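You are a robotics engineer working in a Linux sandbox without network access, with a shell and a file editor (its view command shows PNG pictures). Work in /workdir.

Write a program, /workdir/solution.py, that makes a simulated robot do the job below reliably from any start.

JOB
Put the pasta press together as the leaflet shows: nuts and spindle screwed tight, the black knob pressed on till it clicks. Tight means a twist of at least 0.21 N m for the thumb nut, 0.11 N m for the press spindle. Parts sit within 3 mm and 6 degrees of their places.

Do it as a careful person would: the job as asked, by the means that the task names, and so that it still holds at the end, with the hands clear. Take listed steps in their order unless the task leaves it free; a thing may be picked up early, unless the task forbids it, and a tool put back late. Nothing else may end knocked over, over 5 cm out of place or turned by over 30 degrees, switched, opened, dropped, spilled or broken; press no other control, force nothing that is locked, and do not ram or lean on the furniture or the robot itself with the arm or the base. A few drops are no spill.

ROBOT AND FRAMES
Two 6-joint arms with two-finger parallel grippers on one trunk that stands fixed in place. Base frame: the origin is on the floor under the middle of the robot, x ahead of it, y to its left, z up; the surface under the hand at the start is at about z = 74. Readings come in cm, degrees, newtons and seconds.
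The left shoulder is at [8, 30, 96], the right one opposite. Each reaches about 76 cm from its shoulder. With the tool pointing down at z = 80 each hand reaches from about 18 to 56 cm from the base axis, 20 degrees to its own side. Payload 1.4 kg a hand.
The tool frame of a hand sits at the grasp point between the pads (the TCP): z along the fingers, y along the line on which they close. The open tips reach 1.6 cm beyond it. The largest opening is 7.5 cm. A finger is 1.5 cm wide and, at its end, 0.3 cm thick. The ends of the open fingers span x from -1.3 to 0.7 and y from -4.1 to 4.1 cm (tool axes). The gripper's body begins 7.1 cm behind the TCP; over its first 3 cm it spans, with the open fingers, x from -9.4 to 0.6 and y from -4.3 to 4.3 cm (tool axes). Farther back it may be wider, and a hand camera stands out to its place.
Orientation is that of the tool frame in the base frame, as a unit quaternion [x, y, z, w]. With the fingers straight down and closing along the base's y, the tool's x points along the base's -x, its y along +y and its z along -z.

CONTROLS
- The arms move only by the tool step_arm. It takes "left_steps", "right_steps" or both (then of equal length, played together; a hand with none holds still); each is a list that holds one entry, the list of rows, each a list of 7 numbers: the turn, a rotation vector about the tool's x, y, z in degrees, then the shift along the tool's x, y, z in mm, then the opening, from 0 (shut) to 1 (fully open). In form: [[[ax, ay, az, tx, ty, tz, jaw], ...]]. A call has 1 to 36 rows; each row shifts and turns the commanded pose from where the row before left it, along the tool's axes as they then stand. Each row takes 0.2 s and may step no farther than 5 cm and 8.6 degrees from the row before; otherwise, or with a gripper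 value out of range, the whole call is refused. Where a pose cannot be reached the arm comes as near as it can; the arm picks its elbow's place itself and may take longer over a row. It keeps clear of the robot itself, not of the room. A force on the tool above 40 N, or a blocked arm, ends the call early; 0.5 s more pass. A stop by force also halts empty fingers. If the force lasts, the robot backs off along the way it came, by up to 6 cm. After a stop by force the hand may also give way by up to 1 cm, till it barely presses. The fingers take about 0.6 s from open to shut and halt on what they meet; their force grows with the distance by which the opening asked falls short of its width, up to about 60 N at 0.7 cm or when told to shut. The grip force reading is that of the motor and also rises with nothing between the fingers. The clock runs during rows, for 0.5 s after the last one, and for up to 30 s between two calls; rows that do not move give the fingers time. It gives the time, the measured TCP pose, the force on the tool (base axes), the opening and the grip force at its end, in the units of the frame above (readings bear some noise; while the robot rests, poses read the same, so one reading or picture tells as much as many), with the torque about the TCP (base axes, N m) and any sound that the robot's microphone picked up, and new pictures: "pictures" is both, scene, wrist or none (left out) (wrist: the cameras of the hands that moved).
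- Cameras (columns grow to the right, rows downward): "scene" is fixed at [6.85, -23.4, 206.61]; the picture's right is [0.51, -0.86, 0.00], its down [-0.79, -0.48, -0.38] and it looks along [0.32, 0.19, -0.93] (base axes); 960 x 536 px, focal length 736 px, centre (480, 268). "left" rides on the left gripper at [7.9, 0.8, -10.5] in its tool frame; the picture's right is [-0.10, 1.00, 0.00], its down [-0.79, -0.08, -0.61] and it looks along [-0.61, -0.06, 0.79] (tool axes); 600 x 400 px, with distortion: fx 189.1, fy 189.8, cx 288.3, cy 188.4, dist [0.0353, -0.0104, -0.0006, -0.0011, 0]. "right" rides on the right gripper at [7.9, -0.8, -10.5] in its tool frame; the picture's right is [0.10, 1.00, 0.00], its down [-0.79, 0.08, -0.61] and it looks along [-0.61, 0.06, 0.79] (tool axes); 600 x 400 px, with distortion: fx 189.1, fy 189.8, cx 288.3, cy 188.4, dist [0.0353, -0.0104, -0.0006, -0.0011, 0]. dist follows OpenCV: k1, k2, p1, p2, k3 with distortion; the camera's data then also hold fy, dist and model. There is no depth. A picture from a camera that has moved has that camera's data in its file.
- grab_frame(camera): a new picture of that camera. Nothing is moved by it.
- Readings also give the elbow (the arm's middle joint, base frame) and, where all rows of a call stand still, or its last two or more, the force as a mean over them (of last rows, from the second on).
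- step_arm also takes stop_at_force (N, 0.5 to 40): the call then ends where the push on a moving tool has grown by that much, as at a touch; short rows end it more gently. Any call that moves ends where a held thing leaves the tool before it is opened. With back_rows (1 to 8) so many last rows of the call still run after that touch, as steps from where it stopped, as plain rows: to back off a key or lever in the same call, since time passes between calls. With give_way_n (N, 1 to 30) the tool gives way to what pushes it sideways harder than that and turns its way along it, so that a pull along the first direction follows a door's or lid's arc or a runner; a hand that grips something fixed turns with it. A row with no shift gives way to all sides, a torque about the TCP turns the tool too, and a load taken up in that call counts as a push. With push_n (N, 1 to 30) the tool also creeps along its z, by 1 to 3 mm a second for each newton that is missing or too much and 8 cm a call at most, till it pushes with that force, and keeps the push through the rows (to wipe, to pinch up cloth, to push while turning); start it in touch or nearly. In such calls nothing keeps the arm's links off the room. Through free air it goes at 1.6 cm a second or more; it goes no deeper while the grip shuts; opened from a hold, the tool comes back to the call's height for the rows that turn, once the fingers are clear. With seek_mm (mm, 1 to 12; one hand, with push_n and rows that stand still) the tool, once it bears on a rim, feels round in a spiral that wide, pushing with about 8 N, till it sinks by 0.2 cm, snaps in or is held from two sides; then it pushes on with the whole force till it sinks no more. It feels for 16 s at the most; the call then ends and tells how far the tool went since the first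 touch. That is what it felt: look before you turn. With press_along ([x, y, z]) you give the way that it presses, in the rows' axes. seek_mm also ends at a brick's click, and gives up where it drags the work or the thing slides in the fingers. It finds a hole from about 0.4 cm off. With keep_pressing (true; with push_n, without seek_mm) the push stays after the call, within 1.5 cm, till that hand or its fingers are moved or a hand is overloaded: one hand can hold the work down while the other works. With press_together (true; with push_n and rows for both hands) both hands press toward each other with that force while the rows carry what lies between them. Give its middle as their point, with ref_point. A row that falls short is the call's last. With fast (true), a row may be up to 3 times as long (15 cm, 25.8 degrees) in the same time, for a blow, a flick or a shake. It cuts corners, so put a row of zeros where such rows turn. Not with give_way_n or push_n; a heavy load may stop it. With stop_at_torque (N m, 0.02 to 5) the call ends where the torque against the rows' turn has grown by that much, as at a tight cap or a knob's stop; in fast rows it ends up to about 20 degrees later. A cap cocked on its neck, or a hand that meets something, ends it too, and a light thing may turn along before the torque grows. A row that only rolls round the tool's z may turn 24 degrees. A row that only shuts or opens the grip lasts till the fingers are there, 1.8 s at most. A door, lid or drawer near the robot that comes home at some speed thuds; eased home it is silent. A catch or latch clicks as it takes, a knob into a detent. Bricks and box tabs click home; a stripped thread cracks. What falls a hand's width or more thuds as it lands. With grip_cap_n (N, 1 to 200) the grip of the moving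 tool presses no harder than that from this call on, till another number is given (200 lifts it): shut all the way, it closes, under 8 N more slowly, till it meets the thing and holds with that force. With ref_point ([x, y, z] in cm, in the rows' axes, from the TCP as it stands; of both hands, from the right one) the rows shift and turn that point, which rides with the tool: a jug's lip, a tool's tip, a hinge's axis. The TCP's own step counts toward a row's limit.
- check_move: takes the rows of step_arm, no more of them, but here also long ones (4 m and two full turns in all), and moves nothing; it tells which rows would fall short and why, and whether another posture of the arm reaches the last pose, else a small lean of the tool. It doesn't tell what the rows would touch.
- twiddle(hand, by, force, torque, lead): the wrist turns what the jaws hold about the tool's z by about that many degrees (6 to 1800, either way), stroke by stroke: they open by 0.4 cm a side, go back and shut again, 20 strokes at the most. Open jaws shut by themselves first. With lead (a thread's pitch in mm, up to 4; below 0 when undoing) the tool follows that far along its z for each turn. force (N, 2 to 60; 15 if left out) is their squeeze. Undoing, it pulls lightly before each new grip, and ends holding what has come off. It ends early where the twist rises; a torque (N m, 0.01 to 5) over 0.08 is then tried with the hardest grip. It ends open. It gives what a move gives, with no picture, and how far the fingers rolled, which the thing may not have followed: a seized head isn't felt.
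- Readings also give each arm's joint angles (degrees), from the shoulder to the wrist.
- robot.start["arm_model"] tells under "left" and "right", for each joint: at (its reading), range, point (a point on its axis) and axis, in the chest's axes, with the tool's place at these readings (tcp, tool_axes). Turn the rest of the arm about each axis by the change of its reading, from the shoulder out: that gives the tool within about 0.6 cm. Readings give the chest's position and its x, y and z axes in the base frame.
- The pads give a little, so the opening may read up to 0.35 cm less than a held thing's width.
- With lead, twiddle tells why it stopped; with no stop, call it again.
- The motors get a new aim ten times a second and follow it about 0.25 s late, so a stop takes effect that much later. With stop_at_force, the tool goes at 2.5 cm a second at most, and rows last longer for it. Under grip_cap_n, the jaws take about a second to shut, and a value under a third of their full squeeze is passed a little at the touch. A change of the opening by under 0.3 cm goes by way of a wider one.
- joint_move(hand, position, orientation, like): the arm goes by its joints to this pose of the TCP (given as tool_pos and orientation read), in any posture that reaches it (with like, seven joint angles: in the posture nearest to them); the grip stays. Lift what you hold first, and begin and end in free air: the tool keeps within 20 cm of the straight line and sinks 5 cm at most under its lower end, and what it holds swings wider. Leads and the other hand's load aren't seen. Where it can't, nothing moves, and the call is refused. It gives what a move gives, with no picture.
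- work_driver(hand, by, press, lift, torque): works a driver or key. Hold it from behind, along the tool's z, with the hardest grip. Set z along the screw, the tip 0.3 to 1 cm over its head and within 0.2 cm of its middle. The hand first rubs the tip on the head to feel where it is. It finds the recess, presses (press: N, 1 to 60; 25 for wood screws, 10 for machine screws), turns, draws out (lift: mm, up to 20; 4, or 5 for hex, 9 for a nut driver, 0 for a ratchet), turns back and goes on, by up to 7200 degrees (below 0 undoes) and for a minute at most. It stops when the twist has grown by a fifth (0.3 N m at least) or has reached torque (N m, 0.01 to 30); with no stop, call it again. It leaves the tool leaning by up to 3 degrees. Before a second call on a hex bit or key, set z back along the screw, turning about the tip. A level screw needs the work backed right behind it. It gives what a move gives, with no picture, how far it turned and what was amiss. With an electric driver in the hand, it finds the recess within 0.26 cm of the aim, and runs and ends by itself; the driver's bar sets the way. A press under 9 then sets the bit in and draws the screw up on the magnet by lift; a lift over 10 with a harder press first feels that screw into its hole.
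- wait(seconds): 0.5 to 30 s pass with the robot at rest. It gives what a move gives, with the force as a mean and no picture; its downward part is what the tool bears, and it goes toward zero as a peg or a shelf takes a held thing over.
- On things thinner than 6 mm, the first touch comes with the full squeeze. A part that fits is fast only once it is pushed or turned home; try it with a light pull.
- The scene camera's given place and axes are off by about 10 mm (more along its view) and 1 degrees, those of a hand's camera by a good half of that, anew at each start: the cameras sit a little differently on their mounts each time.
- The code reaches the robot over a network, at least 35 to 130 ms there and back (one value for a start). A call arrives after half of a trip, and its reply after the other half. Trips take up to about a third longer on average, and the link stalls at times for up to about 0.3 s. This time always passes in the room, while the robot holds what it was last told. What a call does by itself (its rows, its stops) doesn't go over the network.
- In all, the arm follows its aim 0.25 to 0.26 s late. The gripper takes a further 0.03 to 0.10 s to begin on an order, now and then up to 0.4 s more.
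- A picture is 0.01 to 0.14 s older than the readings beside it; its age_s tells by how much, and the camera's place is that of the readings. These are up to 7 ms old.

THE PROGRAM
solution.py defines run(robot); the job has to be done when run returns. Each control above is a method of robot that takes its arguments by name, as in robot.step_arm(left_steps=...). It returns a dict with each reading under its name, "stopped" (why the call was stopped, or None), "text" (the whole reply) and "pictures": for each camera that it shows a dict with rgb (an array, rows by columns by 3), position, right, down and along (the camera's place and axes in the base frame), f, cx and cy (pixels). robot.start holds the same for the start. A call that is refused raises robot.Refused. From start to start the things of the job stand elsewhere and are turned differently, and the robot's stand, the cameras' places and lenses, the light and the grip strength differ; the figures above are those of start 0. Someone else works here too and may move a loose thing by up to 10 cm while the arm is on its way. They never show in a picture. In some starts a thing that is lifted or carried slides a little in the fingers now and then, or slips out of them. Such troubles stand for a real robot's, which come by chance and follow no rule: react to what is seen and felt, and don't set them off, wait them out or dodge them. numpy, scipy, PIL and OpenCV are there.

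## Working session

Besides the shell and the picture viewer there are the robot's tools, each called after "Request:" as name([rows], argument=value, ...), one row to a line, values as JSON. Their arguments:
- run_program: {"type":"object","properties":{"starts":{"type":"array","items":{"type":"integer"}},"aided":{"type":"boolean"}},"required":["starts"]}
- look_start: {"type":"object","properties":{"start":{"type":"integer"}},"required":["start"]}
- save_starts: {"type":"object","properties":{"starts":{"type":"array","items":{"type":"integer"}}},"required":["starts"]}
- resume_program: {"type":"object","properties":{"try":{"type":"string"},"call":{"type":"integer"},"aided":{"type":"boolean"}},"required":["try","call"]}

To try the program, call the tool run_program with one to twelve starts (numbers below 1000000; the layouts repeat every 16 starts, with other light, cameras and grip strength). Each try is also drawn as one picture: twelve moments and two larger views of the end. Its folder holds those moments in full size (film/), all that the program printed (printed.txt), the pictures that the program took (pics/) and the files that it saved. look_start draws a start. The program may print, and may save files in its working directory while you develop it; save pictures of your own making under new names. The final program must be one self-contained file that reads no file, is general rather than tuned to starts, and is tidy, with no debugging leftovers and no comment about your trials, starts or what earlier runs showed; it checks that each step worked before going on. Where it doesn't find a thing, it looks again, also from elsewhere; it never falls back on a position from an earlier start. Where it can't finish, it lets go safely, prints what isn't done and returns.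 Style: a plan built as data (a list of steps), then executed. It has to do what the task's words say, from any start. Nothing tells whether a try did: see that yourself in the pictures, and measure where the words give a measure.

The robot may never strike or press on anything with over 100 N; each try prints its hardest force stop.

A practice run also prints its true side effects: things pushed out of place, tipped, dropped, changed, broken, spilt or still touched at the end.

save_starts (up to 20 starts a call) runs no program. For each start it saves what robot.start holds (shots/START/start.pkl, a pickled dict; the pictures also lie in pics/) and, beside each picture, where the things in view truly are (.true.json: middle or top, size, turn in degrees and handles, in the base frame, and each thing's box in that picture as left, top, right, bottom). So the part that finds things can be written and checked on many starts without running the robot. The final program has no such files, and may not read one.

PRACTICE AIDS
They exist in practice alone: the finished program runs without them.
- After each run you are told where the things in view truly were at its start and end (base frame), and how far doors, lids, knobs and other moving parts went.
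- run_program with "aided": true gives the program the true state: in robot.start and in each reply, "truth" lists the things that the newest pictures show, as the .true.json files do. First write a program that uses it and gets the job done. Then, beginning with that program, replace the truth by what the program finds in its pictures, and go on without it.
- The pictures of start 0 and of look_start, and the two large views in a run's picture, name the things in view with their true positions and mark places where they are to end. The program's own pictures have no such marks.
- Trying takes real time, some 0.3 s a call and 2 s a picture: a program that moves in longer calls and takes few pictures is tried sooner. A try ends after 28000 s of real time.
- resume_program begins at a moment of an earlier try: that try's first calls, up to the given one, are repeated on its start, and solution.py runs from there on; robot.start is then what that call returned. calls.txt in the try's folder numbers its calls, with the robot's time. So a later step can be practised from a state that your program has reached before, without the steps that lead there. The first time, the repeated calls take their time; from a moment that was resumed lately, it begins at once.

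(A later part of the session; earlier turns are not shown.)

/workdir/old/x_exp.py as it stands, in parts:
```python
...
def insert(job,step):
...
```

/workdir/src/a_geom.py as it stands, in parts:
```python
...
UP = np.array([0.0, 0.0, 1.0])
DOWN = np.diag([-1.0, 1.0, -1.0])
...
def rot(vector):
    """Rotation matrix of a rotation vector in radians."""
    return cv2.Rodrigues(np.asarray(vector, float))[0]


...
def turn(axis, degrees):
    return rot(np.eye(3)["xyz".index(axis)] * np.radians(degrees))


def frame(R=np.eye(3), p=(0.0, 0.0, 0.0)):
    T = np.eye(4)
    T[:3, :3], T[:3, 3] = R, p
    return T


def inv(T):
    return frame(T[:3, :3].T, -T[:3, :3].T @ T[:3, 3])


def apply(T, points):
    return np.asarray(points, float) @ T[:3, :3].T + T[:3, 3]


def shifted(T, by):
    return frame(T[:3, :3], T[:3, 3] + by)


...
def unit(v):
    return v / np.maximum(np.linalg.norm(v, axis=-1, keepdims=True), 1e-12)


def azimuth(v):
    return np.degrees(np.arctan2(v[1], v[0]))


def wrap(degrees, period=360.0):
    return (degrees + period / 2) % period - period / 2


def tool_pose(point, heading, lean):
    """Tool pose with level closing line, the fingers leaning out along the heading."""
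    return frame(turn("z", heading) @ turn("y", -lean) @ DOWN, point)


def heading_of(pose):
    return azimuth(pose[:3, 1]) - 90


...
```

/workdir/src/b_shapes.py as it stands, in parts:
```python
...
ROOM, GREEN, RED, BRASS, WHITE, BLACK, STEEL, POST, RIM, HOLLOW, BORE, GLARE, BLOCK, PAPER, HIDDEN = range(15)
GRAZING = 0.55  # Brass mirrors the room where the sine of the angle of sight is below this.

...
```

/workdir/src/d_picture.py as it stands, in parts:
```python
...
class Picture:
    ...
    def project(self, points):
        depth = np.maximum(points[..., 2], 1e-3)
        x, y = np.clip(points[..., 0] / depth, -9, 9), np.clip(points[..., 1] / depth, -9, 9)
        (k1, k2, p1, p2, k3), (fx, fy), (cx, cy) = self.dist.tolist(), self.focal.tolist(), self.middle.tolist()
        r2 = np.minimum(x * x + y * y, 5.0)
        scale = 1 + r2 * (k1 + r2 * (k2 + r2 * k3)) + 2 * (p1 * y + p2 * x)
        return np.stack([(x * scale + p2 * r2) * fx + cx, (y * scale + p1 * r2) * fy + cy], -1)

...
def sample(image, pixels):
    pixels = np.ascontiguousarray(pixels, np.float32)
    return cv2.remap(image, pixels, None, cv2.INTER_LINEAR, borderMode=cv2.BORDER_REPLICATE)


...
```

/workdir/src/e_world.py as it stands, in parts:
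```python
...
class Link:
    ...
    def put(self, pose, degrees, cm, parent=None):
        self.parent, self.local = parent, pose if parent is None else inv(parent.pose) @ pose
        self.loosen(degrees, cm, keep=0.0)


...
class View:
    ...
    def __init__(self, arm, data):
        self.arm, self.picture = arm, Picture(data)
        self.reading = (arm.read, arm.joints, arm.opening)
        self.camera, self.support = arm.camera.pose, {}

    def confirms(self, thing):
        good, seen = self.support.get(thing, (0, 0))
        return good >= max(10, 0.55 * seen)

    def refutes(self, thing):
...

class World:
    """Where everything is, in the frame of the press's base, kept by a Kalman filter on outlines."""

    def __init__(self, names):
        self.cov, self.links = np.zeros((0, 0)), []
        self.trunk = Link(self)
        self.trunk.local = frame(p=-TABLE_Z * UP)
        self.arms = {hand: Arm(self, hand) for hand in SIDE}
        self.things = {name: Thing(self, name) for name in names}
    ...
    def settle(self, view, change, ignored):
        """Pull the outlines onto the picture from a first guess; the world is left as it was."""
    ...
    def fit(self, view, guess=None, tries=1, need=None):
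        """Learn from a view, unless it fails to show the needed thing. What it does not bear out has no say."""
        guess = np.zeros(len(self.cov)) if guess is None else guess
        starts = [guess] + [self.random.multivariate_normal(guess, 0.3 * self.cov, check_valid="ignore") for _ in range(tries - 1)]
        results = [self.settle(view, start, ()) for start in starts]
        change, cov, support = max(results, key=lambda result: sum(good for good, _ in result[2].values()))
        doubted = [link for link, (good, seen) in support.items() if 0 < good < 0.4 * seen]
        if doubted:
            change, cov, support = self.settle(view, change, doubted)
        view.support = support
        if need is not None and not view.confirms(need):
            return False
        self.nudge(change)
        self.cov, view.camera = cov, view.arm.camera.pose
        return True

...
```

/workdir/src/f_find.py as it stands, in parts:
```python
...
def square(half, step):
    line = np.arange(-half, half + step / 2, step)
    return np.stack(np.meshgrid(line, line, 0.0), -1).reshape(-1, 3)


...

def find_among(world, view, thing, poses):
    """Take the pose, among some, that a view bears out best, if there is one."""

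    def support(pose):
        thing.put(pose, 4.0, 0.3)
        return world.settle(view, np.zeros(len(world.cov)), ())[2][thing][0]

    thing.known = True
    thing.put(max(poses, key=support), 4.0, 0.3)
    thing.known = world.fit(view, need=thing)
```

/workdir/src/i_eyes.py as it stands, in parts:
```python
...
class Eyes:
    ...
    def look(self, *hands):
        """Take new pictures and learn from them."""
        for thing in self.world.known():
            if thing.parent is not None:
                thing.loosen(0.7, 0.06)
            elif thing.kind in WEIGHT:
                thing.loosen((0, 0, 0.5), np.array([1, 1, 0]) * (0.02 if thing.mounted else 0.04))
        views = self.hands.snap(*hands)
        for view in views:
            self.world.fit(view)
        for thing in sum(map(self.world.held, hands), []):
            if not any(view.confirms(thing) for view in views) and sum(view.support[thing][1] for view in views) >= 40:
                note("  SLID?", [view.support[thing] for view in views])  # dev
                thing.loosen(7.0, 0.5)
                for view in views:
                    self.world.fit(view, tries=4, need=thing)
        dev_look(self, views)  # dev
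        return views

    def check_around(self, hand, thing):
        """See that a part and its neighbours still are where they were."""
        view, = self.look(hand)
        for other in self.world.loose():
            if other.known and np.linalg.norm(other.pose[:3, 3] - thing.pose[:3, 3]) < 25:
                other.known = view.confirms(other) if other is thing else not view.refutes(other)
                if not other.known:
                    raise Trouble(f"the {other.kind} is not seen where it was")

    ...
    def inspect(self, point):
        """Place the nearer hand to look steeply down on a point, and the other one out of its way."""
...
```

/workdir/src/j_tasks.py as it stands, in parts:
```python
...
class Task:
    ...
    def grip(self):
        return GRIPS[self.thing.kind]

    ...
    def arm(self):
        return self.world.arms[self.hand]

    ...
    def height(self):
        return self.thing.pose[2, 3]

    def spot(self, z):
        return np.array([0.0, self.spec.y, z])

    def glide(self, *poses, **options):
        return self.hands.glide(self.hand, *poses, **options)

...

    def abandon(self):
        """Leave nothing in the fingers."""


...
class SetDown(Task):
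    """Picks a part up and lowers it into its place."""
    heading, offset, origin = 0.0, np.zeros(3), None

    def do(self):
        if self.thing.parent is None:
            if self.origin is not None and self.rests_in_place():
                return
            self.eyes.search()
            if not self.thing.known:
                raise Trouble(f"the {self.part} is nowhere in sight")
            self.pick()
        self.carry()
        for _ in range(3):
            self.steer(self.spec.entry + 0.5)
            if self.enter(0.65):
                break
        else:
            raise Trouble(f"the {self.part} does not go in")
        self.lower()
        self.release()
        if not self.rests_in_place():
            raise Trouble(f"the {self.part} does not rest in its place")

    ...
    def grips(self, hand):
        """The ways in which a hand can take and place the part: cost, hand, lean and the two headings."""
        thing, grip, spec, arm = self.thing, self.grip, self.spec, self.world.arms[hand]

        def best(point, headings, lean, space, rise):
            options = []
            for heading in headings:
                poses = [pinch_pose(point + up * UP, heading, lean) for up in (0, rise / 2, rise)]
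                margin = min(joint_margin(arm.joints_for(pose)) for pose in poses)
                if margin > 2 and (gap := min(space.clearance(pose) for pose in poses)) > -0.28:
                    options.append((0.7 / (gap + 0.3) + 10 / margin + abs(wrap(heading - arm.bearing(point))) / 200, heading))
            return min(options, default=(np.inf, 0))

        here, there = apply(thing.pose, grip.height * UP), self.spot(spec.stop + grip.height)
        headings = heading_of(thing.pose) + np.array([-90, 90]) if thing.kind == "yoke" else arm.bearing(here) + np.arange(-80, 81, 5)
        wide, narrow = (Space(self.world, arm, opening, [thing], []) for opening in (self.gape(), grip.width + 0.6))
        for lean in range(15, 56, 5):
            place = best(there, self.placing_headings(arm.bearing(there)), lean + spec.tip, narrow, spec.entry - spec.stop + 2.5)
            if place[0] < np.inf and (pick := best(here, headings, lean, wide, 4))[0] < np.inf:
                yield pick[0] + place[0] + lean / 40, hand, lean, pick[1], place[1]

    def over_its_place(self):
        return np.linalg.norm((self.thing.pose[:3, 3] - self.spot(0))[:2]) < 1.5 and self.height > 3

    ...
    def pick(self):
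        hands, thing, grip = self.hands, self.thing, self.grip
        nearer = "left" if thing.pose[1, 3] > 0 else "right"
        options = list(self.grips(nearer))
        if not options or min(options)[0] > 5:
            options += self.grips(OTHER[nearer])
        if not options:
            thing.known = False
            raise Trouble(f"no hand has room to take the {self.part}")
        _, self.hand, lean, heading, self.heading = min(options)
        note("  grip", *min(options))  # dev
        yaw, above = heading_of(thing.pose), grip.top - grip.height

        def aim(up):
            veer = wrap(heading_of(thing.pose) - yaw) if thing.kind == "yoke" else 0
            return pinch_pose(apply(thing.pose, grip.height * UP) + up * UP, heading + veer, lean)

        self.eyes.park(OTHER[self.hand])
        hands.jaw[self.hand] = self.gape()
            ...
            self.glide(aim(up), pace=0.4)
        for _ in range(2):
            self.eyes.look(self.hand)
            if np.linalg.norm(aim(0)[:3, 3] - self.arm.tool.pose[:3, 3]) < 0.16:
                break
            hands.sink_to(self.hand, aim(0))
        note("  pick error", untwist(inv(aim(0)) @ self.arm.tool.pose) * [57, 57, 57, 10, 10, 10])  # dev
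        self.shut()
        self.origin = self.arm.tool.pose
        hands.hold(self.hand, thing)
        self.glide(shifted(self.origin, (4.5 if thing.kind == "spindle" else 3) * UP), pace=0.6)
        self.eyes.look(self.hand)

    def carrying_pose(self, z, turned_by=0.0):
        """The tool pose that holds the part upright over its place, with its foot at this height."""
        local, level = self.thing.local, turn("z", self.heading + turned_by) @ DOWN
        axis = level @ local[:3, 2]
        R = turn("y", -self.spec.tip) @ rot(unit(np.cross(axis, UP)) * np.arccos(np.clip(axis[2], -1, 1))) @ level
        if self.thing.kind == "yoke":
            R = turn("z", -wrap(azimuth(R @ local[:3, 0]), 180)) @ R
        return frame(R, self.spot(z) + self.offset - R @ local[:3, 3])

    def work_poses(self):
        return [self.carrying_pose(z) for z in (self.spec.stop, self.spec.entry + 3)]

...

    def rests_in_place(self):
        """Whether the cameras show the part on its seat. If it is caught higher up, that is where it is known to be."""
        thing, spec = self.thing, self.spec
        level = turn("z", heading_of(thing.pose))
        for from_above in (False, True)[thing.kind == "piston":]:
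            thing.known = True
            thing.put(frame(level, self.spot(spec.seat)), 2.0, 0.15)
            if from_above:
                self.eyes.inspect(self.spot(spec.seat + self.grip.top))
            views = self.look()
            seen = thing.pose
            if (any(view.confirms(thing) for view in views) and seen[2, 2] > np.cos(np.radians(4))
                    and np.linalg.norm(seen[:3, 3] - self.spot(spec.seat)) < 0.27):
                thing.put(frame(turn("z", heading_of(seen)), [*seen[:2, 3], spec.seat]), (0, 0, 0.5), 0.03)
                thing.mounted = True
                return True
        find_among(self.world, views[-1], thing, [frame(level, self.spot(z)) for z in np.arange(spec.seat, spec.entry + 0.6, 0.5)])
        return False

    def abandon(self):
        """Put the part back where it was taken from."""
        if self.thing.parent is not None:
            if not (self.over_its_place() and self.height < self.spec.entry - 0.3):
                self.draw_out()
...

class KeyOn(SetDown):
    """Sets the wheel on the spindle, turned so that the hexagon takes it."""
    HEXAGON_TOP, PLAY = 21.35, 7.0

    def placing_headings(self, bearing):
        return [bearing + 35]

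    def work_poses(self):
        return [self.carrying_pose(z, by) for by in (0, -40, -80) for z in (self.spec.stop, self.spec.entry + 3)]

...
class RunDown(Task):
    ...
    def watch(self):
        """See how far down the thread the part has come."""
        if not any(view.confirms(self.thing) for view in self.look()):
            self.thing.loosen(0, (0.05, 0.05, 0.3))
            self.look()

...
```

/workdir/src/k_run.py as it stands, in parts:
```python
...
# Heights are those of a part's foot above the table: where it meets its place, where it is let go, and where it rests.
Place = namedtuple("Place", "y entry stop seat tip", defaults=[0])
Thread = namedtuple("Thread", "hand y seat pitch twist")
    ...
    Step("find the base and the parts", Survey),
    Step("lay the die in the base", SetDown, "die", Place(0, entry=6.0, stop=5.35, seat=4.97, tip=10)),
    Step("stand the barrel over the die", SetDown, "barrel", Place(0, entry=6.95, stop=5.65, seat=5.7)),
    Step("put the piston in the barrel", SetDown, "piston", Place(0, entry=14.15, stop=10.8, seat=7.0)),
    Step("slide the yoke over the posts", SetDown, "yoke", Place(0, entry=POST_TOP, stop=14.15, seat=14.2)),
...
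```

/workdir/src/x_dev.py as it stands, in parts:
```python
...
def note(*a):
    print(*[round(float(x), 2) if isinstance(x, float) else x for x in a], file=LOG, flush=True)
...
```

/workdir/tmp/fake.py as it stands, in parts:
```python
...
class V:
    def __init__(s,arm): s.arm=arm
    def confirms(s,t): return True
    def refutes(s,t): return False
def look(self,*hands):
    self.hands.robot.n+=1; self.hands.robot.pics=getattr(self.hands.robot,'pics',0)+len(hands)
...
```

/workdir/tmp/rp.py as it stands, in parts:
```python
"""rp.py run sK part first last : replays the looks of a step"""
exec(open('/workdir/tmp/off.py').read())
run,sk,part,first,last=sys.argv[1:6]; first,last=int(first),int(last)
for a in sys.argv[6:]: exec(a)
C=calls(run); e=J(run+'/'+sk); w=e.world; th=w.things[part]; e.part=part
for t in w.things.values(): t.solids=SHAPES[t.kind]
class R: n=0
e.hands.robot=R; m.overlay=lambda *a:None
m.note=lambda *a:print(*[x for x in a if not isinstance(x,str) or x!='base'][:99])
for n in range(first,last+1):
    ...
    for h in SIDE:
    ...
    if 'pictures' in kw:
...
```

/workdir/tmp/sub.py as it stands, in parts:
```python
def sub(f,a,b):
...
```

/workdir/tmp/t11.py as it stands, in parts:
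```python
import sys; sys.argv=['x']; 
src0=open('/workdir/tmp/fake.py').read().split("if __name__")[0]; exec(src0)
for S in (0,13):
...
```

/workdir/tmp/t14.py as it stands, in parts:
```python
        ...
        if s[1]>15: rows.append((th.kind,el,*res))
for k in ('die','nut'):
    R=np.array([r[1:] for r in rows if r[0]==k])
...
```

```bash
cd /workdir && sed -i "s/for k in ('die','nut')/for k in ('nut',)/" tmp/t14.py; export OMP_NUM_THREADS=1; python tmp/t14.py; for g in 0.15 0.3; do python tmp/rp.py 027_start1 s1 die 10 57 m.GRAZING=$g | cut -c1-110; done
```

```text
nut 0.2 7 [0.64 0.67]
nut 0.25 14 [0.73 0.75]
nut 0.3 10 [0.91 0.76]
nut 0.35 6 [0.85 0.59]
nut 0.4 8 [0.94 0.66]
nut 0.45 3 [0.9 0.6]
nut 0.5 7 [0.91 0.61]
nut 0.55 1 [0.93 0.62]
nut 0.6 1 [0.93 0.62]
nut 0.65 1 [0.92 0.6 ]
  #13 look die [-15.29   4.71   0.  ] [-0. -0.]  69/90 256/309 true [-15.3   4.7   0. ] 0 -82.0
  #15 look die [-15.32   4.69  -0.  ] [-0. -0.]  57/80 198/266 true [-15.3   4.7   0. ] 0 -82.0
  #17 look die [-15.31   4.69  -0.  ] [-0. -0.]  52/78 117/202 true [-15.3   4.7   0. ] 0 -82.0
  #19 look die [-15.28   4.66  -0.  ] [-0. -0.]  53/75 122/196 true [-15.3   4.7   0. ] 0 -82.0
  #23 look die [-15.22   4.48   3.05] [-0.2  0.2]  51/75 165/222 true [-15.1   4.5   3.1] 0 -82.0
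  #27 look die [-0.04  0.02  7.83] [-13.4  -0.7]  37/46 63/75 311/387 308/417 true [-0.3  0.   7.1] 14 -36.0
  #31 look die [0.11 0.23 6.48] [-10.3  -0.2]  36/43 67/76 308/378 376/569 true [-0.1  0.2  5.9] 11 -35.0
  #33 look die [-0.1   0.06  6.61] [-14.1   0. ]  37/43 67/75 314/379 366/532 true [-0.4  0.1  5.8] 15 -36.0
  #36 look die [0.   0.03 6.53] [-12.6   0. ]  35/43 69/76 311/381 358/563 true [-0.2  0.   5.8] 13 -36.0
  #38 look die [ 0.06 -0.17  5.63] [-12.3   0.5]  19/31 35/44 332/392 431/586 true [-0.2 -0.1  4.9] 13 -36.0
  #39 look die [ 0.06 -0.15  5.59] [-12.1   0.4]  21/31 37/43 331/389 419/563 true [-0.2 -0.1  4.9] 13 -36.0
  #43 look die [0.18 0.21 6.56] [-12.8   0.3]  36/47 69/78 318/384 382/569 true [-0.1  0.2  5.9] 13 -36.0
  #45 look die [-0.15  0.1   6.64] [-14.3   0.7]  37/44 70/77 310/383 389/546 true [-0.4  0.1  5.9] 15 -36.0
  #49 look die [0.01 0.04 6.41] [-12.8   0.6]  35/43 71/78 314/380 369/553 true [-0.2  0.   5.7] 14 -36.0
  #51 look die [-0.02 -0.    5.49] [-12.4   0.2]  23/31 36/42 329/389 392/537 true [-0.3  0.   4.8] 13 -36.0
  #53 look die [0.28 0.07 5.63] [-16.3   0.9]  21/31 32/38 327/390 343/555 true [0.  0.1 4.6] 19 -36.0
  #57 look die [ 0.48 -0.06  5.25] [-15.3   1.4]  25/42 17/52 320/398 402/539 true [0.2 0.  4.7] 12 -36.0
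  #13 look die [-15.3    4.71   0.  ] [0. 0.]  64/66 251/311 true [-15.3   4.7   0. ] 0 -82.0
  #15 look die [-15.31   4.7    0.  ] [0. 0.]  50/79 192/265 true [-15.3   4.7   0. ] 0 -82.0
  #17 look die [-15.29   4.68   0.  ] [0. 0.]  55/81 117/203 true [-15.3   4.7   0. ] 0 -82.0
  #19 look die [-15.27   4.66   0.  ] [0. 0.]  54/76 119/197 true [-15.3   4.7   0. ] 0 -82.0
  SLID? [(np.int64(35), np.int64(71))]
  #23 look die [-15.13   4.39   2.98] [ 1.3 -1. ]  53/71 165/223 true [-15.1   4.5   3.1] 0 -82.0
  #27 look die [-0.05  0.02  7.82] [-13.2  -0.8]  38/49 64/77 316/388 305/416 true [-0.3  0.   7.1] 14 -36.0
  #31 look die [0.1  0.23 6.47] [-10.2  -0.2]  36/44 65/73 321/384 381/567 true [-0.1  0.2  5.9] 11 -35.0
  #33 look die [-0.11  0.06  6.6 ] [-14.   -0.1]  35/43 67/76 323/381 360/529 true [-0.4  0.1  5.8] 15 -36.0
  #36 look die [-0.01  0.02  6.52] [-12.4   0. ]  27/37 67/77 316/375 359/560 true [-0.2  0.   5.8] 13 -36.0
  #38 look die [ 0.04 -0.17  5.64] [-12.    0.5]  22/32 36/45 337/389 437/596 true [-0.2 -0.1  4.9] 13 -36.0
  #39 look die [ 0.06 -0.15  5.6 ] [-12.2   0.5]  25/33 35/43 335/388 429/570 true [-0.2 -0.1  4.9] 13 -36.0
  #43 look die [0.18 0.2  6.56] [-12.9   0.2]  35/43 67/74 312/379 365/572 true [-0.1  0.2  5.9] 13 -36.0
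  #45 look die [-0.15  0.1   6.64] [-14.5   0.8]  35/42 68/75 309/382 369/536 true [-0.4  0.1  5.9] 15 -36.0
  #49 look die [0.02 0.03 6.44] [-13.    0.6]  33/41 71/78 323/385 349/551 true [-0.2  0.   5.7] 14 -36.0
  #51 look die [-0.03 -0.    5.52] [-12.2   0.2]  16/28 34/43 337/392 374/544 true [-0.3  0.   4.8] 13 -36.0
  #53 look die [0.27 0.06 5.66] [-16.    0.7]  23/30 32/39 331/390 360/617 true [0.  0.1 4.6] 19 -36.0
  #57 look die [0.37 0.01 5.46] [-10.4  -2.8]  16/22 31/49 329/399 401/538 true [0.2 0.  4.7] 12 -36.0
```

```bash
cd /workdir && python - <<'EOF'
import sys; sys.path.insert(0,'tmp'); from sub import sub
def between(f,a,b,new):
    s=open('src/'+f).read(); i=s.index(a); j=s.index(b,i) if b else len(s); open('src/'+f,'w').write(s[:i]+new+s[j:])
open('tmp/sub.py','a').write('''
def between(f,a,b,new):
    f='/workdir/src/'+f; s=open(f).read(); i=s.index(a); j=s.index(b,i) if b else len(s); open(f,'w').write(s[:i]+new+s[j:])
''')
sub('b_shapes.py','GRAZING = 0.55','GRAZING = 0.2')
between('e_world.py','    def confirms(','class World','''
def agreement(thing, *supports):
    """The share of a thing's outline that some views bear out; little of it in sight counts against it."""
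    good, seen = np.sum([support.get(thing, (0, 0)) for support in supports], axis=0)
    return good / max(seen, 18)


''')
sub('e_world.py','if need is not None and not view.confirms(need):','if need is not None and agreement(need, support) < 0.55:')
sub('e_world.py','''self.camera, self.support = arm.camera.pose, {}

''','''self.camera, self.support = arm.camera.pose, {}

    def in_sight(self, thing):
        return self.support.get(thing, (0, 0))[1] >= 30

''')
between('f_find.py','def find_among(',None,'''def find_among(world, views, thing, poses):
    """Take the pose, among some, that the views bear out best, if they bear out any."""

    def merit(pose):
        thing.put(pose, 2.5, 0.2)
        return agreement(thing, *(world.settle(view, np.zeros(len(world.cov)), ())[2] for view in views))

    thing.known = True
    note("  among", [(round(pose[2, 3], 1), round(merit(pose), 2)) for pose in poses])  # dev
    thing.put(max(poses, key=merit), 2.5, 0.2)
    for view in views:
        world.fit(view)
    thing.known = agreement(thing, *(view.support for view in views)) > 0.5
''')
sub('i_eyes.py','if not any(view.confirms(thing) for view in views) and sum(view.support[thing][1] for view in views) >= 40:',
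 'if any(view.in_sight(thing) for view in views) and agreement(thing, *(view.support for view in views)) < 0.4:')
sub('i_eyes.py','other.known = view.confirms(other) if other is thing else not view.refutes(other)',
 '''share = agreement(other, view.support)
                other.known = share > 0.45 if other is thing else share > 0.25 or not view.in_sight(other)''')
sub('j_tasks.py','if not any(view.confirms(self.thing) for view in self.look()):','if agreement(self.thing, *(view.support for view in self.look())) < 0.45:')
sub('j_tasks.py','''    heading, offset, origin = 0.0, np.zeros(3), None
''','''    FROM_ABOVE = (False, True)
    heading, lean, offset, origin, arrived = 0.0, 0.0, np.zeros(3), None, False
''')
sub('j_tasks.py','''            if self.origin is not None and self.rests_in_place():
''','''            self.arrived |= self.over_its_place()
            if self.arrived and self.rests_in_place():
''')
sub('j_tasks.py','''        _, self.hand, lean, heading, self.heading = min(options)
''','''        _, self.hand, self.lean, heading, self.heading = min(options)
''')
sub('j_tasks.py','heading + veer, lean)','heading + veer, self.lean)')
sub('j_tasks.py','''        self.origin = self.arm.tool.pose
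''','''        self.origin, self.arrived = self.arm.tool.pose, False
''')
between('j_tasks.py','    def carrying_pose(','    def work_poses(','''    def attitude(self, turned_by):
        """The tool's axes when it holds the part upright."""
        local, level = self.thing.local, turn("z", self.heading + turned_by) @ DOWN
        axis = level @ local[:3, 2]
        R = rot(unit(np.cross(axis, UP)) * np.arccos(np.clip(axis[2], -1, 1))) @ level
        return turn("z", -wrap(azimuth(R @ local[:3, 0]), 180)) @ R if self.thing.kind == "yoke" else R

    def carrying_pose(self, z, turned_by=0.0):
        """The tool pose that holds the part over its place, with its foot at this height."""
        R = self.attitude(turned_by)
        return frame(R, self.spot(z) + self.offset - R @ self.thing.local[:3, 3])

''')
sub('j_tasks.py','lean + spec.tip, narrow','lean + self.TIP, narrow')
sub('j_tasks.py','    FROM_ABOVE = (False, True)\n','    TIP, FROM_ABOVE = 0, (False, True)\n')
between('j_tasks.py','    def rests_in_place(','    def abandon(self):\n        """Put the part back','''    def rests_in_place(self):
        """Whether the cameras show the part on its seat. If it is caught higher up, that is where it is known to be."""
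        thing, spec = self.thing, self.spec
        seat = frame(turn("z", heading_of(thing.pose)), self.spot(spec.seat))
        guesses = [shifted(seat, up * UP) for up in np.arange(0, spec.entry - spec.seat + 0.6, 0.6)] + [thing.pose]
        for from_above in self.FROM_ABOVE:
            if from_above:
                self.eyes.inspect(self.spot(spec.seat + self.grip.top))
            thing.known = True
            thing.put(seat, 2.0, 0.15)
            if self.seen_seated(self.look(), guesses):
                thing.put(frame(turn("z", heading_of(thing.pose)), [*thing.pose[:2, 3], spec.seat]), (0, 0, 0.5), 0.03)
                thing.mounted = True
                return True
        return False

    def seen_seated(self, views, guesses):
        find_among(self.world, views, self.thing, guesses)
        pose = self.thing.pose
        note("  seen", self.thing.known, pose[:3, 3], np.degrees(pose[:2, 2]))  # dev
        return self.thing.known and pose[2, 2] > np.cos(np.radians(4.5)) and np.linalg.norm(pose[:3, 3] - self.spot(self.spec.seat)) < 0.27

''')
sub('j_tasks.py','''class KeyOn(SetDown):''','''class LayIn(SetDown):
    """The posts leave the hand room only if it leans further than the table allows, so the die goes in near edge first."""
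    TIP, FROM_ABOVE = 10, (True,)

    def attitude(self, turned_by):
        return tool_pose(np.zeros(3), self.heading, self.lean + self.TIP)[:3, :3]

    def lower(self):
        """With its near edge drawn against the rim, the die's far edge clears the rim as it drops."""
        self.offset = np.array([-0.3, 0.0, 0.0])
        self.glide(self.carrying_pose(self.height), pace=0.12)
        super().lower()


class DropIn(SetDown):
    """Lets the piston sink into the barrel, in whose shade its top shows as a lighter grey disc."""
    FROM_ABOVE = (True,)

    def seen_seated(self, views, guesses):
        view = min(views, key=lambda view: np.linalg.norm(view.camera[:2, 3]))
        middles = square(0.2, 0.05)[:, None] + self.spot(self.spec.seat + self.grip.top)
        ring = np.array([turn("z", a)[:, 0] for a in range(0, 360, 15)])
        disc, round_it = (sample(view.picture.rgb + 1, view.picture.project(apply(inv(view.camera), middles + radius * ring)))
                          for radius in self.grip.width / 2 + np.array([-0.2, 0.2]))
        note("  disc", np.median(disc.sum(2) / round_it.sum(2), axis=1).max(), np.median(disc[..., 0] / disc[..., 2]))  # dev
        if np.median(disc.sum(2) / round_it.sum(2), axis=1).max() > 1.12 and np.median(disc[..., 0] / disc[..., 2]) < 1.7:
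            self.thing.put(guesses[0], 0, 0)
            return True
        find_among(self.world, views, self.thing, [pose for pose in guesses if pose[2, 3] + self.grip.top > self.spec.entry])
        return False


class KeyOn(SetDown):''')
sub('k_run.py','"y entry stop seat tip", defaults=[0])','"y entry stop seat")')
sub('k_run.py','SetDown, "die", Place(0, entry=6.0, stop=5.35, seat=4.97, tip=10)','LayIn, "die", Place(0, entry=6.25, stop=5.35, seat=4.97)')
sub('k_run.py','SetDown, "piston"','DropIn, "piston"')
s=open('tmp/fake.py').read()
s=s.replace("    def confirms(s,t): return True\n    def refutes(s,t): return False\n","    support={}\nm.agreement=lambda *a:1\nSetDown.seen_seated=DropIn.seen_seated=lambda *a:True\n")
open('tmp/fake.py','w').write(s)
EOF
grep -n "confirms\|refutes\|\.tip" src/*.py; python build.py src/x_dev.py src/x_run.py; export OMP_NUM_THREADS=1; python tmp/fake.py 1
```

```text
1 calls 750 pics 211 robot s 1066 cpu 33 margin -0.8 1:l4 2:l3 3:l3 4:r1 5:l2 6:l2 7:r2 8:r3 9:l1 10:r2 11:r2 12:r3 13:r2 14:l2 15:-0
```

Request:
run_program(starts=[32,33,34,36,38,39,40,41,42,43,45,46], aided=true)

```text
start 32: the program ran to its end; ended at 1766 s after 836 calls; force stops 0; side effects: none; picture: runs/028_start32/film.png
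truly, at the start (base frame, cm): pasta die middle [46.3, 8.3, 75.0], turned -73.0 degrees; press barrel middle [49.3, 30.2, 78.2], turned -82.0 degrees; press piston middle [48.1, 21.6, 76.1], turned -118.0 degrees; press yoke middle [35.6, -16.2, 75.1], turned -106.0 degrees; hand wheel middle [62.2, -25.4, 75.1], turned -97.0 degrees; thumb nut middle [59.5, -0.5, 74.8], turned -76.0 degrees; thumb nut middle [51.2, -18.8, 74.8], turned -97.0 degrees; press spindle middle [48.5, -38.0, 80.3], turned -90.0 degrees; spindle knob middle [51.8, 15.3, 75.0], turned -99.0 degrees; leaflet middle [74.7, 5.3, 87.3], turned -95.0 degrees
truly, at the end (base frame, cm): press barrel middle [50.1, -5.0, 84.0], turned -82.0 degrees; press yoke middle [50.0, -5.0, 89.3], turned -90.0 degrees; hand wheel middle [49.9, -5.0, 94.2], turned -51.0 degrees; thumb nut middle [50.0, 0.2, 90.8], turned 162.0 degrees; thumb nut middle [50.0, -10.2, 90.8], turned 39.0 degrees; press spindle middle [50.0, -5.0, 90.9], turned -48.0 degrees; spindle knob middle [50.0, -4.9, 96.5], turned -119.0 degrees
Trouble in the step 'lay the die in the base': the die does not rest in its place.
done

start 33: the program ran to its end; ended at 1782 s after 856 calls; force stops 0; side effects: none; picture: runs/028_start33/film.png
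truly, at the start (base frame, cm): pasta die middle [34.7, -0.3, 75.0], turned -82.0 degrees; press barrel middle [39.7, 27.7, 78.2], turned -124.0 degrees; press piston middle [48.6, 21.4, 76.1], turned -98.0 degrees; press yoke middle [35.7, -13.5, 75.1], turned -71.0 degrees; hand wheel middle [43.4, -27.5, 75.1], turned -89.0 degrees; thumb nut middle [41.1, 8.5, 74.8], turned -125.0 degrees; thumb nut middle [51.6, -19.6, 74.8], turned -77.0 degrees; spindle knob middle [47.6, 7.3, 75.0], turned -81.0 degrees; leaflet middle [73.9, -0.5, 87.3], turned -86.0 degrees
truly, at the end (base frame, cm): press barrel middle [50.0, -5.1, 83.9], turned -72.0 degrees; press yoke middle [50.0, -5.1, 89.3], turned -90.0 degrees; hand wheel middle [49.9, -5.1, 94.2], turned -52.0 degrees; thumb nut middle [50.0, 0.2, 90.8], turned 142.0 degrees; thumb nut middle [50.0, -10.2, 90.8], turned -53.0 degrees; press spindle middle [50.0, -5.1, 90.9], turned -49.0 degrees; spindle knob middle [50.0, -5.1, 96.5], turned -81.0 degrees
done

start 34: the program ran to its end; ended at 268 s after 92 calls; force stops 0; side effects: none; picture: runs/028_start34/film.png
truly, at the start (base frame, cm): pasta die middle [33.2, 1.4, 75.0], turned -78.0 degrees; press barrel middle [39.7, 27.3, 78.2], turned -90.0 degrees; press piston middle [47.0, 21.2, 76.1], turned -108.0 degrees; press yoke middle [40.5, -18.4, 75.1], turned -72.0 degrees; hand wheel middle [63.5, -19.1, 75.1], turned -102.0 degrees; thumb nut middle [61.3, 6.2, 74.8], turned -121.0 degrees; thumb nut middle [50.5, -23.2, 74.8], turned -83.0 degrees; press spindle middle [48.5, -38.0, 80.3], turned -90.0 degrees; spindle knob middle [43.3, 10.2, 75.0], turned -113.0 degrees
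truly, at the end (base frame, cm): pasta die middle [49.9, -5.0, 80.0], turned -30.0 degrees; press barrel middle [39.7, 27.3, 78.2], turned -90.0 degrees; press piston middle [47.0, 21.2, 76.1], turned -108.0 degrees; press yoke middle [40.5, -18.4, 75.1], turned -72.0 degrees; hand wheel middle [63.5, -19.1, 75.1], turned -102.0 degrees; thumb nut middle [61.3, 6.2, 74.8], turned -121.0 degrees; thumb nut middle [50.5, -23.2, 74.8], turned -83.0 degrees; press spindle middle [48.5, -38.0, 80.3], turned -90.0 degrees; spindle knob middle [43.3, 10.2, 75.0], turned -113.0 degrees
Trouble in the step 'lay the die in the base': the die does not rest in its place.
Trouble in the step 'lay the die in the base': the die is not seen where it was.
Trouble in the step 'lay the die in the base': the die is not seen where it was.
Trouble in the step 'lay the die in the base': the die is not seen where it was.
Trouble in the step 'lay the die in the base': the die is not seen where it was.
Trouble in the step 'lay the die in the base': the die is not seen where it was.
FAILED lay the die in the base

start 36: the program ran to its end; ended at 276 s after 94 calls; force stops 0; side effects: none; picture: runs/028_start36/film.png
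truly, at the start (base frame, cm): pasta die middle [39.3, 7.0, 75.0], turned -73.0 degrees; press barrel middle [47.0, 30.2, 78.2], turned -125.0 degrees; press piston middle [45.6, 18.3, 76.1], turned -124.0 degrees; press yoke middle [43.6, -22.4, 75.1], turned -58.0 degrees; hand wheel middle [63.6, -21.4, 75.1], turned -110.0 degrees; thumb nut middle [48.7, 8.2, 74.8], turned -81.0 degrees; thumb nut middle [53.0, -23.9, 74.8], turned -101.0 degrees; spindle knob middle [53.6, 7.1, 75.0], turned -79.0 degrees; leaflet middle [75.4, 9.0, 87.3], turned -92.0 degrees
truly, at the end (base frame, cm): pasta die middle [50.0, -4.9, 80.0], turned -42.0 degrees; press barrel middle [47.0, 30.2, 78.2], turned -125.0 degrees; press piston middle [45.6, 18.3, 76.1], turned -124.0 degrees; press yoke middle [43.6, -22.4, 75.1], turned -58.0 degrees; hand wheel middle [63.6, -21.4, 75.1], turned -110.0 degrees; thumb nut middle [48.7, 8.2, 74.8], turned -81.0 degrees; thumb nut middle [53.0, -23.9, 74.8], turned -101.0 degrees; press spindle middle [48.5, -38.0, 80.3], turned -90.0 degrees; spindle knob middle [53.6, 7.1, 75.0], turned -79.0 degrees
Trouble in the step 'lay the die in the base': the die does not rest in its place.
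Trouble in the step 'lay the die in the base': the die is not seen where it was.
Trouble in the step 'lay the die in the base': the die is not seen where it was.
Trouble in the step 'lay the die in the base': the fingers missed the die.
Trouble in the step 'lay the die in the base': the die is not seen where it was.
Trouble in the step 'lay the die in the base': the die is not seen where it was.
FAILED lay the die in the base

start 38: the program ran to its end; ended at 264 s after 87 calls; force stops 0; side effects: none; picture: runs/028_start38/film.png
truly, at the start (base frame, cm): pasta die middle [47.7, 11.2, 75.0], turned -74.0 degrees; press barrel middle [65.9, 13.6, 78.2], turned -73.0 degrees; press piston middle [37.0, 14.6, 76.1], turned -72.0 degrees; press yoke middle [38.7, -14.6, 75.1], turned -92.0 degrees; hand wheel middle [57.8, -28.8, 75.1], turned -85.0 degrees; thumb nut middle [61.4, 6.5, 74.8], turned -83.0 degrees; thumb nut middle [52.7, -18.3, 74.8], turned -60.0 degrees; press spindle middle [48.5, -38.0, 80.3], turned -90.0 degrees; spindle knob middle [47.4, 18.0, 75.0], turned -89.0 degrees; leaflet middle [80.6, -14.5, 87.3], turned -71.0 degrees
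truly, at the end (base frame, cm): pasta die middle [49.9, -5.0, 80.0], turned -28.0 degrees; press barrel middle [65.9, 13.6, 78.2], turned -73.0 degrees; press piston middle [37.0, 14.6, 76.1], turned -72.0 degrees; press yoke middle [38.7, -14.6, 75.1], turned -92.0 degrees; hand wheel middle [57.8, -28.8, 75.1], turned -85.0 degrees; thumb nut middle [61.4, 6.5, 74.8], turned -83.0 degrees; thumb nut middle [52.7, -18.3, 74.8], turned -60.0 degrees; press spindle middle [48.5, -38.0, 80.3], turned -90.0 degrees; spindle knob middle [47.4, 18.0, 75.0], turned -89.0 degrees
Trouble in the step 'lay the die in the base': the die does not rest in its place.
Trouble in the step 'lay the die in the base': the die is not seen where it was.
Trouble in the step 'lay the die in the base': the die is not seen where it was.
Trouble in the step 'lay the die in the base': the die is not seen where it was.
Trouble in the step 'lay the die in the base': the die is not seen where it was.
Trouble in the step 'lay the die in the base': the die is not seen where it was.
FAILED lay the die in the base

start 39: the program ran to its end; ended at 422 s after 153 calls; force stops 0; side effects: none; picture: runs/028_start39/film.png
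truly, at the start (base frame, cm): pasta die middle [34.6, -1.2, 75.0], turned -113.0 degrees; press barrel middle [54.8, 25.9, 78.2], turned -54.0 degrees; press piston middle [41.1, 13.3, 76.1], turned -75.0 degrees; press yoke middle [39.9, -18.8, 75.1], turned -69.0 degrees; hand wheel middle [64.2, -26.5, 75.1], turned -101.0 degrees; thumb nut middle [51.3, 11.3, 74.8], turned -114.0 degrees; thumb nut middle [51.1, -22.6, 74.8], turned -54.0 degrees; press spindle middle [48.5, -38.0, 80.3], turned -90.0 degrees; spindle knob middle [56.6, 14.6, 75.0], turned -86.0 degrees; leaflet middle [76.0, 5.7, 87.3], turned -73.0 degrees
truly, at the end (base frame, cm): pasta die middle [49.9, -5.0, 80.0], turned -62.0 degrees; press barrel middle [54.8, 25.9, 78.2], turned -54.0 degrees; press piston middle [41.1, 13.3, 76.1], turned -75.0 degrees; press yoke middle [39.9, -18.8, 75.1], turned -69.0 degrees; hand wheel middle [64.2, -26.5, 75.1], turned -101.0 degrees; thumb nut middle [51.3, 11.3, 74.8], turned -114.0 degrees; thumb nut middle [51.1, -22.6, 74.8], turned -54.0 degrees; press spindle middle [48.5, -38.0, 80.3], turned -90.0 degrees; spindle knob middle [56.6, 14.6, 75.0], turned -86.0 degrees
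Trouble in the step 'lay the die in the base': the die does not rest in its place.
Trouble in the step 'lay the die in the base': the die is not seen where it was.
Trouble in the step 'lay the die in the base': the die does not rest in its place.
Trouble in the step 'lay the die in the base': the die is not seen where it was.
Trouble in the step 'lay the die in the base': the die is not seen where it was.
Trouble in the step 'lay the die in the base': the die does not rest in its place.
FAILED lay the die in the base

start 40: the program ran to its end; ended at 2405 s after 1046 calls; force stops 0; side effects: none; picture: runs/028_start40/film.png
truly, at the start (base frame, cm): pasta die middle [36.5, 6.2, 75.0], turned -103.0 degrees; press barrel middle [44.4, 29.9, 78.2], turned -91.0 degrees; press piston middle [40.9, 17.4, 76.1], turned -67.0 degrees; press yoke middle [37.4, -26.3, 75.1], turned -87.0 degrees; hand wheel middle [57.6, -27.4, 75.1], turned -99.0 degrees; thumb nut middle [59.7, 6.4, 74.8], turned -122.0 degrees; thumb nut middle [48.8, -23.5, 74.8], turned -108.0 degrees; spindle knob middle [57.7, 15.3, 75.0], turned -74.0 degrees; leaflet middle [76.7, -13.7, 87.3], turned -85.0 degrees
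truly, at the end (base frame, cm): press barrel middle [50.0, -5.1, 83.9], turned -91.0 degrees; press piston middle [50.0, -5.0, 83.1], turned -46.0 degrees; press yoke middle [50.0, -5.1, 89.3], turned -90.0 degrees; hand wheel middle [50.0, -5.1, 94.2], turned -53.0 degrees; thumb nut middle [50.0, 0.2, 90.8], turned -164.0 degrees; thumb nut middle [50.0, -10.2, 90.8], turned -123.0 degrees; press spindle middle [50.0, -5.1, 90.9], turned -50.0 degrees; spindle knob middle [50.0, -5.1, 96.5], turned -88.0 degrees
Trouble in the step 'lay the die in the base': the die does not rest in its place.
Trouble in the step 'lay the die in the base': the die is not seen where it was.
Trouble in the step 'lay the die in the base': the die is not seen where it was.
Trouble in the step 'slide the yoke over the posts': the yoke slipped out of the fingers.
Trouble in the step 'set the left nut on its post': the left nut does not go in.
Trouble in the step 'set the left nut on its post': the left nut sticks on its way down.
Trouble in the step 'set the left nut on its post': the left nut sticks on its way down.
Trouble in the step 'set the left nut on its post': the left nut sticks on its way down.
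Trouble in the step 'set the right nut on its post': the nut slipped out of the fingers.
done

start 41: the program ran to its end; ended at 268 s after 90 calls; force stops 0; side effects: none; picture: runs/028_start41/film.png
truly, at the start (base frame, cm): pasta die middle [48.5, 10.4, 75.0], turned -78.0 degrees; press barrel middle [59.4, 22.3, 78.2], turned -88.0 degrees; press piston middle [47.1, 19.9, 76.1], turned -60.0 degrees; press yoke middle [43.6, -23.9, 75.1], turned -101.0 degrees; hand wheel middle [55.7, -27.5, 75.1], turned -85.0 degrees; thumb nut middle [59.2, 5.1, 74.8], turned -99.0 degrees; thumb nut middle [51.3, -17.9, 74.8], turned -98.0 degrees; spindle knob middle [54.7, 15.9, 75.0], turned -107.0 degrees; leaflet middle [72.9, -9.1, 87.3], turned -88.0 degrees
truly, at the end (base frame, cm): pasta die middle [49.9, -5.0, 80.0], turned -58.0 degrees; press barrel middle [59.4, 22.3, 78.2], turned -88.0 degrees; press piston middle [47.1, 19.9, 76.1], turned -60.0 degrees; press yoke middle [43.6, -23.9, 75.1], turned -101.0 degrees; hand wheel middle [55.7, -27.5, 75.1], turned -85.0 degrees; thumb nut middle [59.2, 5.1, 74.8], turned -99.0 degrees; thumb nut middle [51.3, -17.9, 74.8], turned -98.0 degrees; press spindle middle [48.5, -38.0, 80.3], turned -90.0 degrees; spindle knob middle [54.7, 15.9, 75.0], turned -107.0 degrees; leaflet middle [72.9, -9.1, 87.3], turned -88.0 degrees
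Trouble in the step 'lay the die in the base': the die does not rest in its place.
Trouble in the step 'lay the die in the base': the die is not seen where it was.
Trouble in the step 'lay the die in the base': the die is not seen where it was.
Trouble in the step 'lay the die in the base': the die is not seen where it was.
Trouble in the step 'lay the die in the base': the die is not seen where it was.
Trouble in the step 'lay the die in the base': the die is not seen where it was.
FAILED lay the die in the base

start 42: the program ran to its end; ended at 2577 s after 1117 calls; force stops 0; side effects: none; picture: runs/028_start42/film.png
truly, at the start (base frame, cm): pasta die middle [40.7, 9.2, 75.0], turned -124.0 degrees; press barrel middle [56.2, 23.9, 78.2], turned -76.0 degrees; press piston middle [49.6, 10.5, 76.1], turned -93.0 degrees; press yoke middle [44.3, -25.9, 75.1], turned -122.0 degrees; hand wheel middle [57.0, -26.9, 75.1], turned -92.0 degrees; thumb nut middle [56.0, 9.5, 74.8], turned -75.0 degrees; thumb nut middle [62.9, -12.7, 74.8], turned -76.0 degrees; press spindle middle [48.5, -38.0, 80.3], turned -90.0 degrees; spindle knob middle [57.5, 17.8, 75.0], turned -86.0 degrees
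truly, at the end (base frame, cm): press barrel middle [50.1, -5.0, 84.0], turned -70.0 degrees; press yoke middle [50.0, -5.0, 89.3], turned -90.0 degrees; hand wheel middle [50.0, -5.0, 94.2], turned -52.0 degrees; thumb nut middle [50.0, 0.2, 90.8], turned 130.0 degrees; thumb nut middle [50.0, -10.2, 90.8], turned -13.0 degrees; press spindle middle [50.0, -5.0, 90.9], turned -50.0 degrees; spindle knob middle [50.0, -5.0, 96.5], turned -111.0 degrees
Trouble in the step 'set the spindle in the yoke': the spindle does not go in.
Trouble in the step 'set the spindle in the yoke': the spindle does not go in.
Trouble in the step 'set the spindle in the yoke': the spindle does not go in.
Trouble in the step 'set the spindle in the yoke': the spindle does not go in.
Trouble in the step 'set the spindle in the yoke': the spindle sticks on its way down.
done

start 43: the program ran to its end; ended at 1770 s after 842 calls; force stops 0; side effects: none; picture: runs/028_start43/film.png
truly, at the start (base frame, cm): pasta die middle [38.8, -0.3, 75.0], turned -107.0 degrees; press barrel middle [65.3, 12.9, 78.2], turned -109.0 degrees; press piston middle [46.3, 19.4, 76.1], turned -114.0 degrees; press yoke middle [35.2, -24.8, 75.1], turned -90.0 degrees; hand wheel middle [58.5, -31.8, 75.1], turned -92.0 degrees; thumb nut middle [58.0, 7.9, 74.8], turned -125.0 degrees; thumb nut middle [52.4, -23.8, 74.8], turned -83.0 degrees; spindle knob middle [58.2, 18.4, 75.0], turned -128.0 degrees
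truly, at the end (base frame, cm): press barrel middle [50.0, -5.0, 83.9], turned -93.0 degrees; press yoke middle [49.9, -5.0, 89.3], turned -90.0 degrees; hand wheel middle [50.0, -5.0, 94.2], turned -53.0 degrees; thumb nut middle [50.0, 0.2, 90.8], turned -164.0 degrees; thumb nut middle [50.0, -10.2, 90.8], turned -118.0 degrees; press spindle middle [49.9, -5.0, 90.9], turned -50.0 degrees; spindle knob middle [49.9, -5.0, 96.5], turned -144.0 degrees
Trouble in the step 'lay the die in the base': the die does not rest in its place.
Trouble in the step 'lay the die in the base': the die is not seen where it was.
Trouble in the step 'lay the die in the base': the die is not seen where it was.
done

start 45: the program ran to its end; ended at 270 s after 99 calls; force stops 0; side effects: none; picture: runs/028_start45/film.png
truly, at the start (base frame, cm): pasta die middle [47.1, 15.0, 75.0], turned -90.0 degrees; press barrel middle [48.6, 33.0, 78.2], turned -77.0 degrees; press piston middle [38.8, 11.6, 76.1], turned -80.0 degrees; press yoke middle [33.5, -15.4, 75.1], turned -106.0 degrees; hand wheel middle [44.7, -18.9, 75.1], turned -101.0 degrees; thumb nut middle [58.8, 11.0, 74.8], turned -66.0 degrees; thumb nut middle [53.7, -14.7, 74.8], turned -92.0 degrees; press spindle middle [48.5, -33.0, 80.3], turned -90.0 degrees; spindle knob middle [65.7, 20.5, 75.0], turned -100.0 degrees
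truly, at the end (base frame, cm): pasta die middle [50.0, 0.0, 80.0], turned -86.0 degrees; press barrel middle [48.6, 33.0, 78.2], turned -77.0 degrees; press piston middle [47.2, 16.5, 76.1], turned -79.0 degrees; press yoke middle [33.5, -15.4, 75.1], turned -106.0 degrees; hand wheel middle [44.7, -18.9, 75.1], turned -101.0 degrees; thumb nut middle [58.8, 11.0, 74.8], turned -66.0 degrees; thumb nut middle [53.7, -14.7, 74.8], turned -92.0 degrees; press spindle middle [48.5, -33.0, 80.3], turned -90.0 degrees; spindle knob middle [65.7, 20.5, 75.0], turned -100.0 degrees
Trouble in the step 'lay the die in the base': the die does not rest in its place.
Trouble in the step 'lay the die in the base': no hand has room to take the die.
Trouble in the step 'lay the die in the base': no hand has room to take the die.
Trouble in the step 'lay the die in the base': the die is not seen where it was.
Trouble in the step 'lay the die in the base': the die is not seen where it was.
Trouble in the step 'lay the die in the base': the die is not seen where it was.
FAILED lay the die in the base

start 46: the program ran to its end; ended at 1832 s after 845 calls; force stops 0; side effects: none; picture: runs/028_start46/film.png
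truly, at the start (base frame, cm): pasta die middle [34.8, -0.8, 75.0], turned -70.0 degrees; press barrel middle [58.6, 27.7, 78.2], turned -62.0 degrees; press piston middle [42.0, 19.1, 76.1], turned -56.0 degrees; press yoke middle [39.9, -27.5, 75.1], turned -127.0 degrees; hand wheel middle [63.6, -17.0, 75.1], turned -57.0 degrees; thumb nut middle [44.6, 12.1, 74.8], turned -86.0 degrees; thumb nut middle [51.6, -23.6, 74.8], turned -108.0 degrees; press spindle middle [48.5, -38.0, 80.3], turned -90.0 degrees; spindle knob middle [53.3, 12.4, 75.0], turned -109.0 degrees
truly, at the end (base frame, cm): press barrel middle [50.0, -5.0, 83.9], turned -60.0 degrees; press yoke middle [49.9, -5.0, 89.3], turned -90.0 degrees; hand wheel middle [50.0, -5.1, 94.2], turned 8.0 degrees; thumb nut middle [50.0, 0.2, 90.8], turned -144.0 degrees; thumb nut middle [50.0, -10.2, 90.8], turned -122.0 degrees; press spindle middle [49.9, -5.0, 90.9], turned -49.0 degrees; spindle knob middle [49.9, -5.0, 96.5], turned -117.0 degrees
Trouble in the step 'lay the die in the base': the die does not rest in its place.
Trouble in the step 'lay the die in the base': the die is not seen where it was.
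Trouble in the step 'lay the die in the base': the die is not seen where it was.
Trouble in the step 'lay the die in the base': the die is not seen where it was.
done
```

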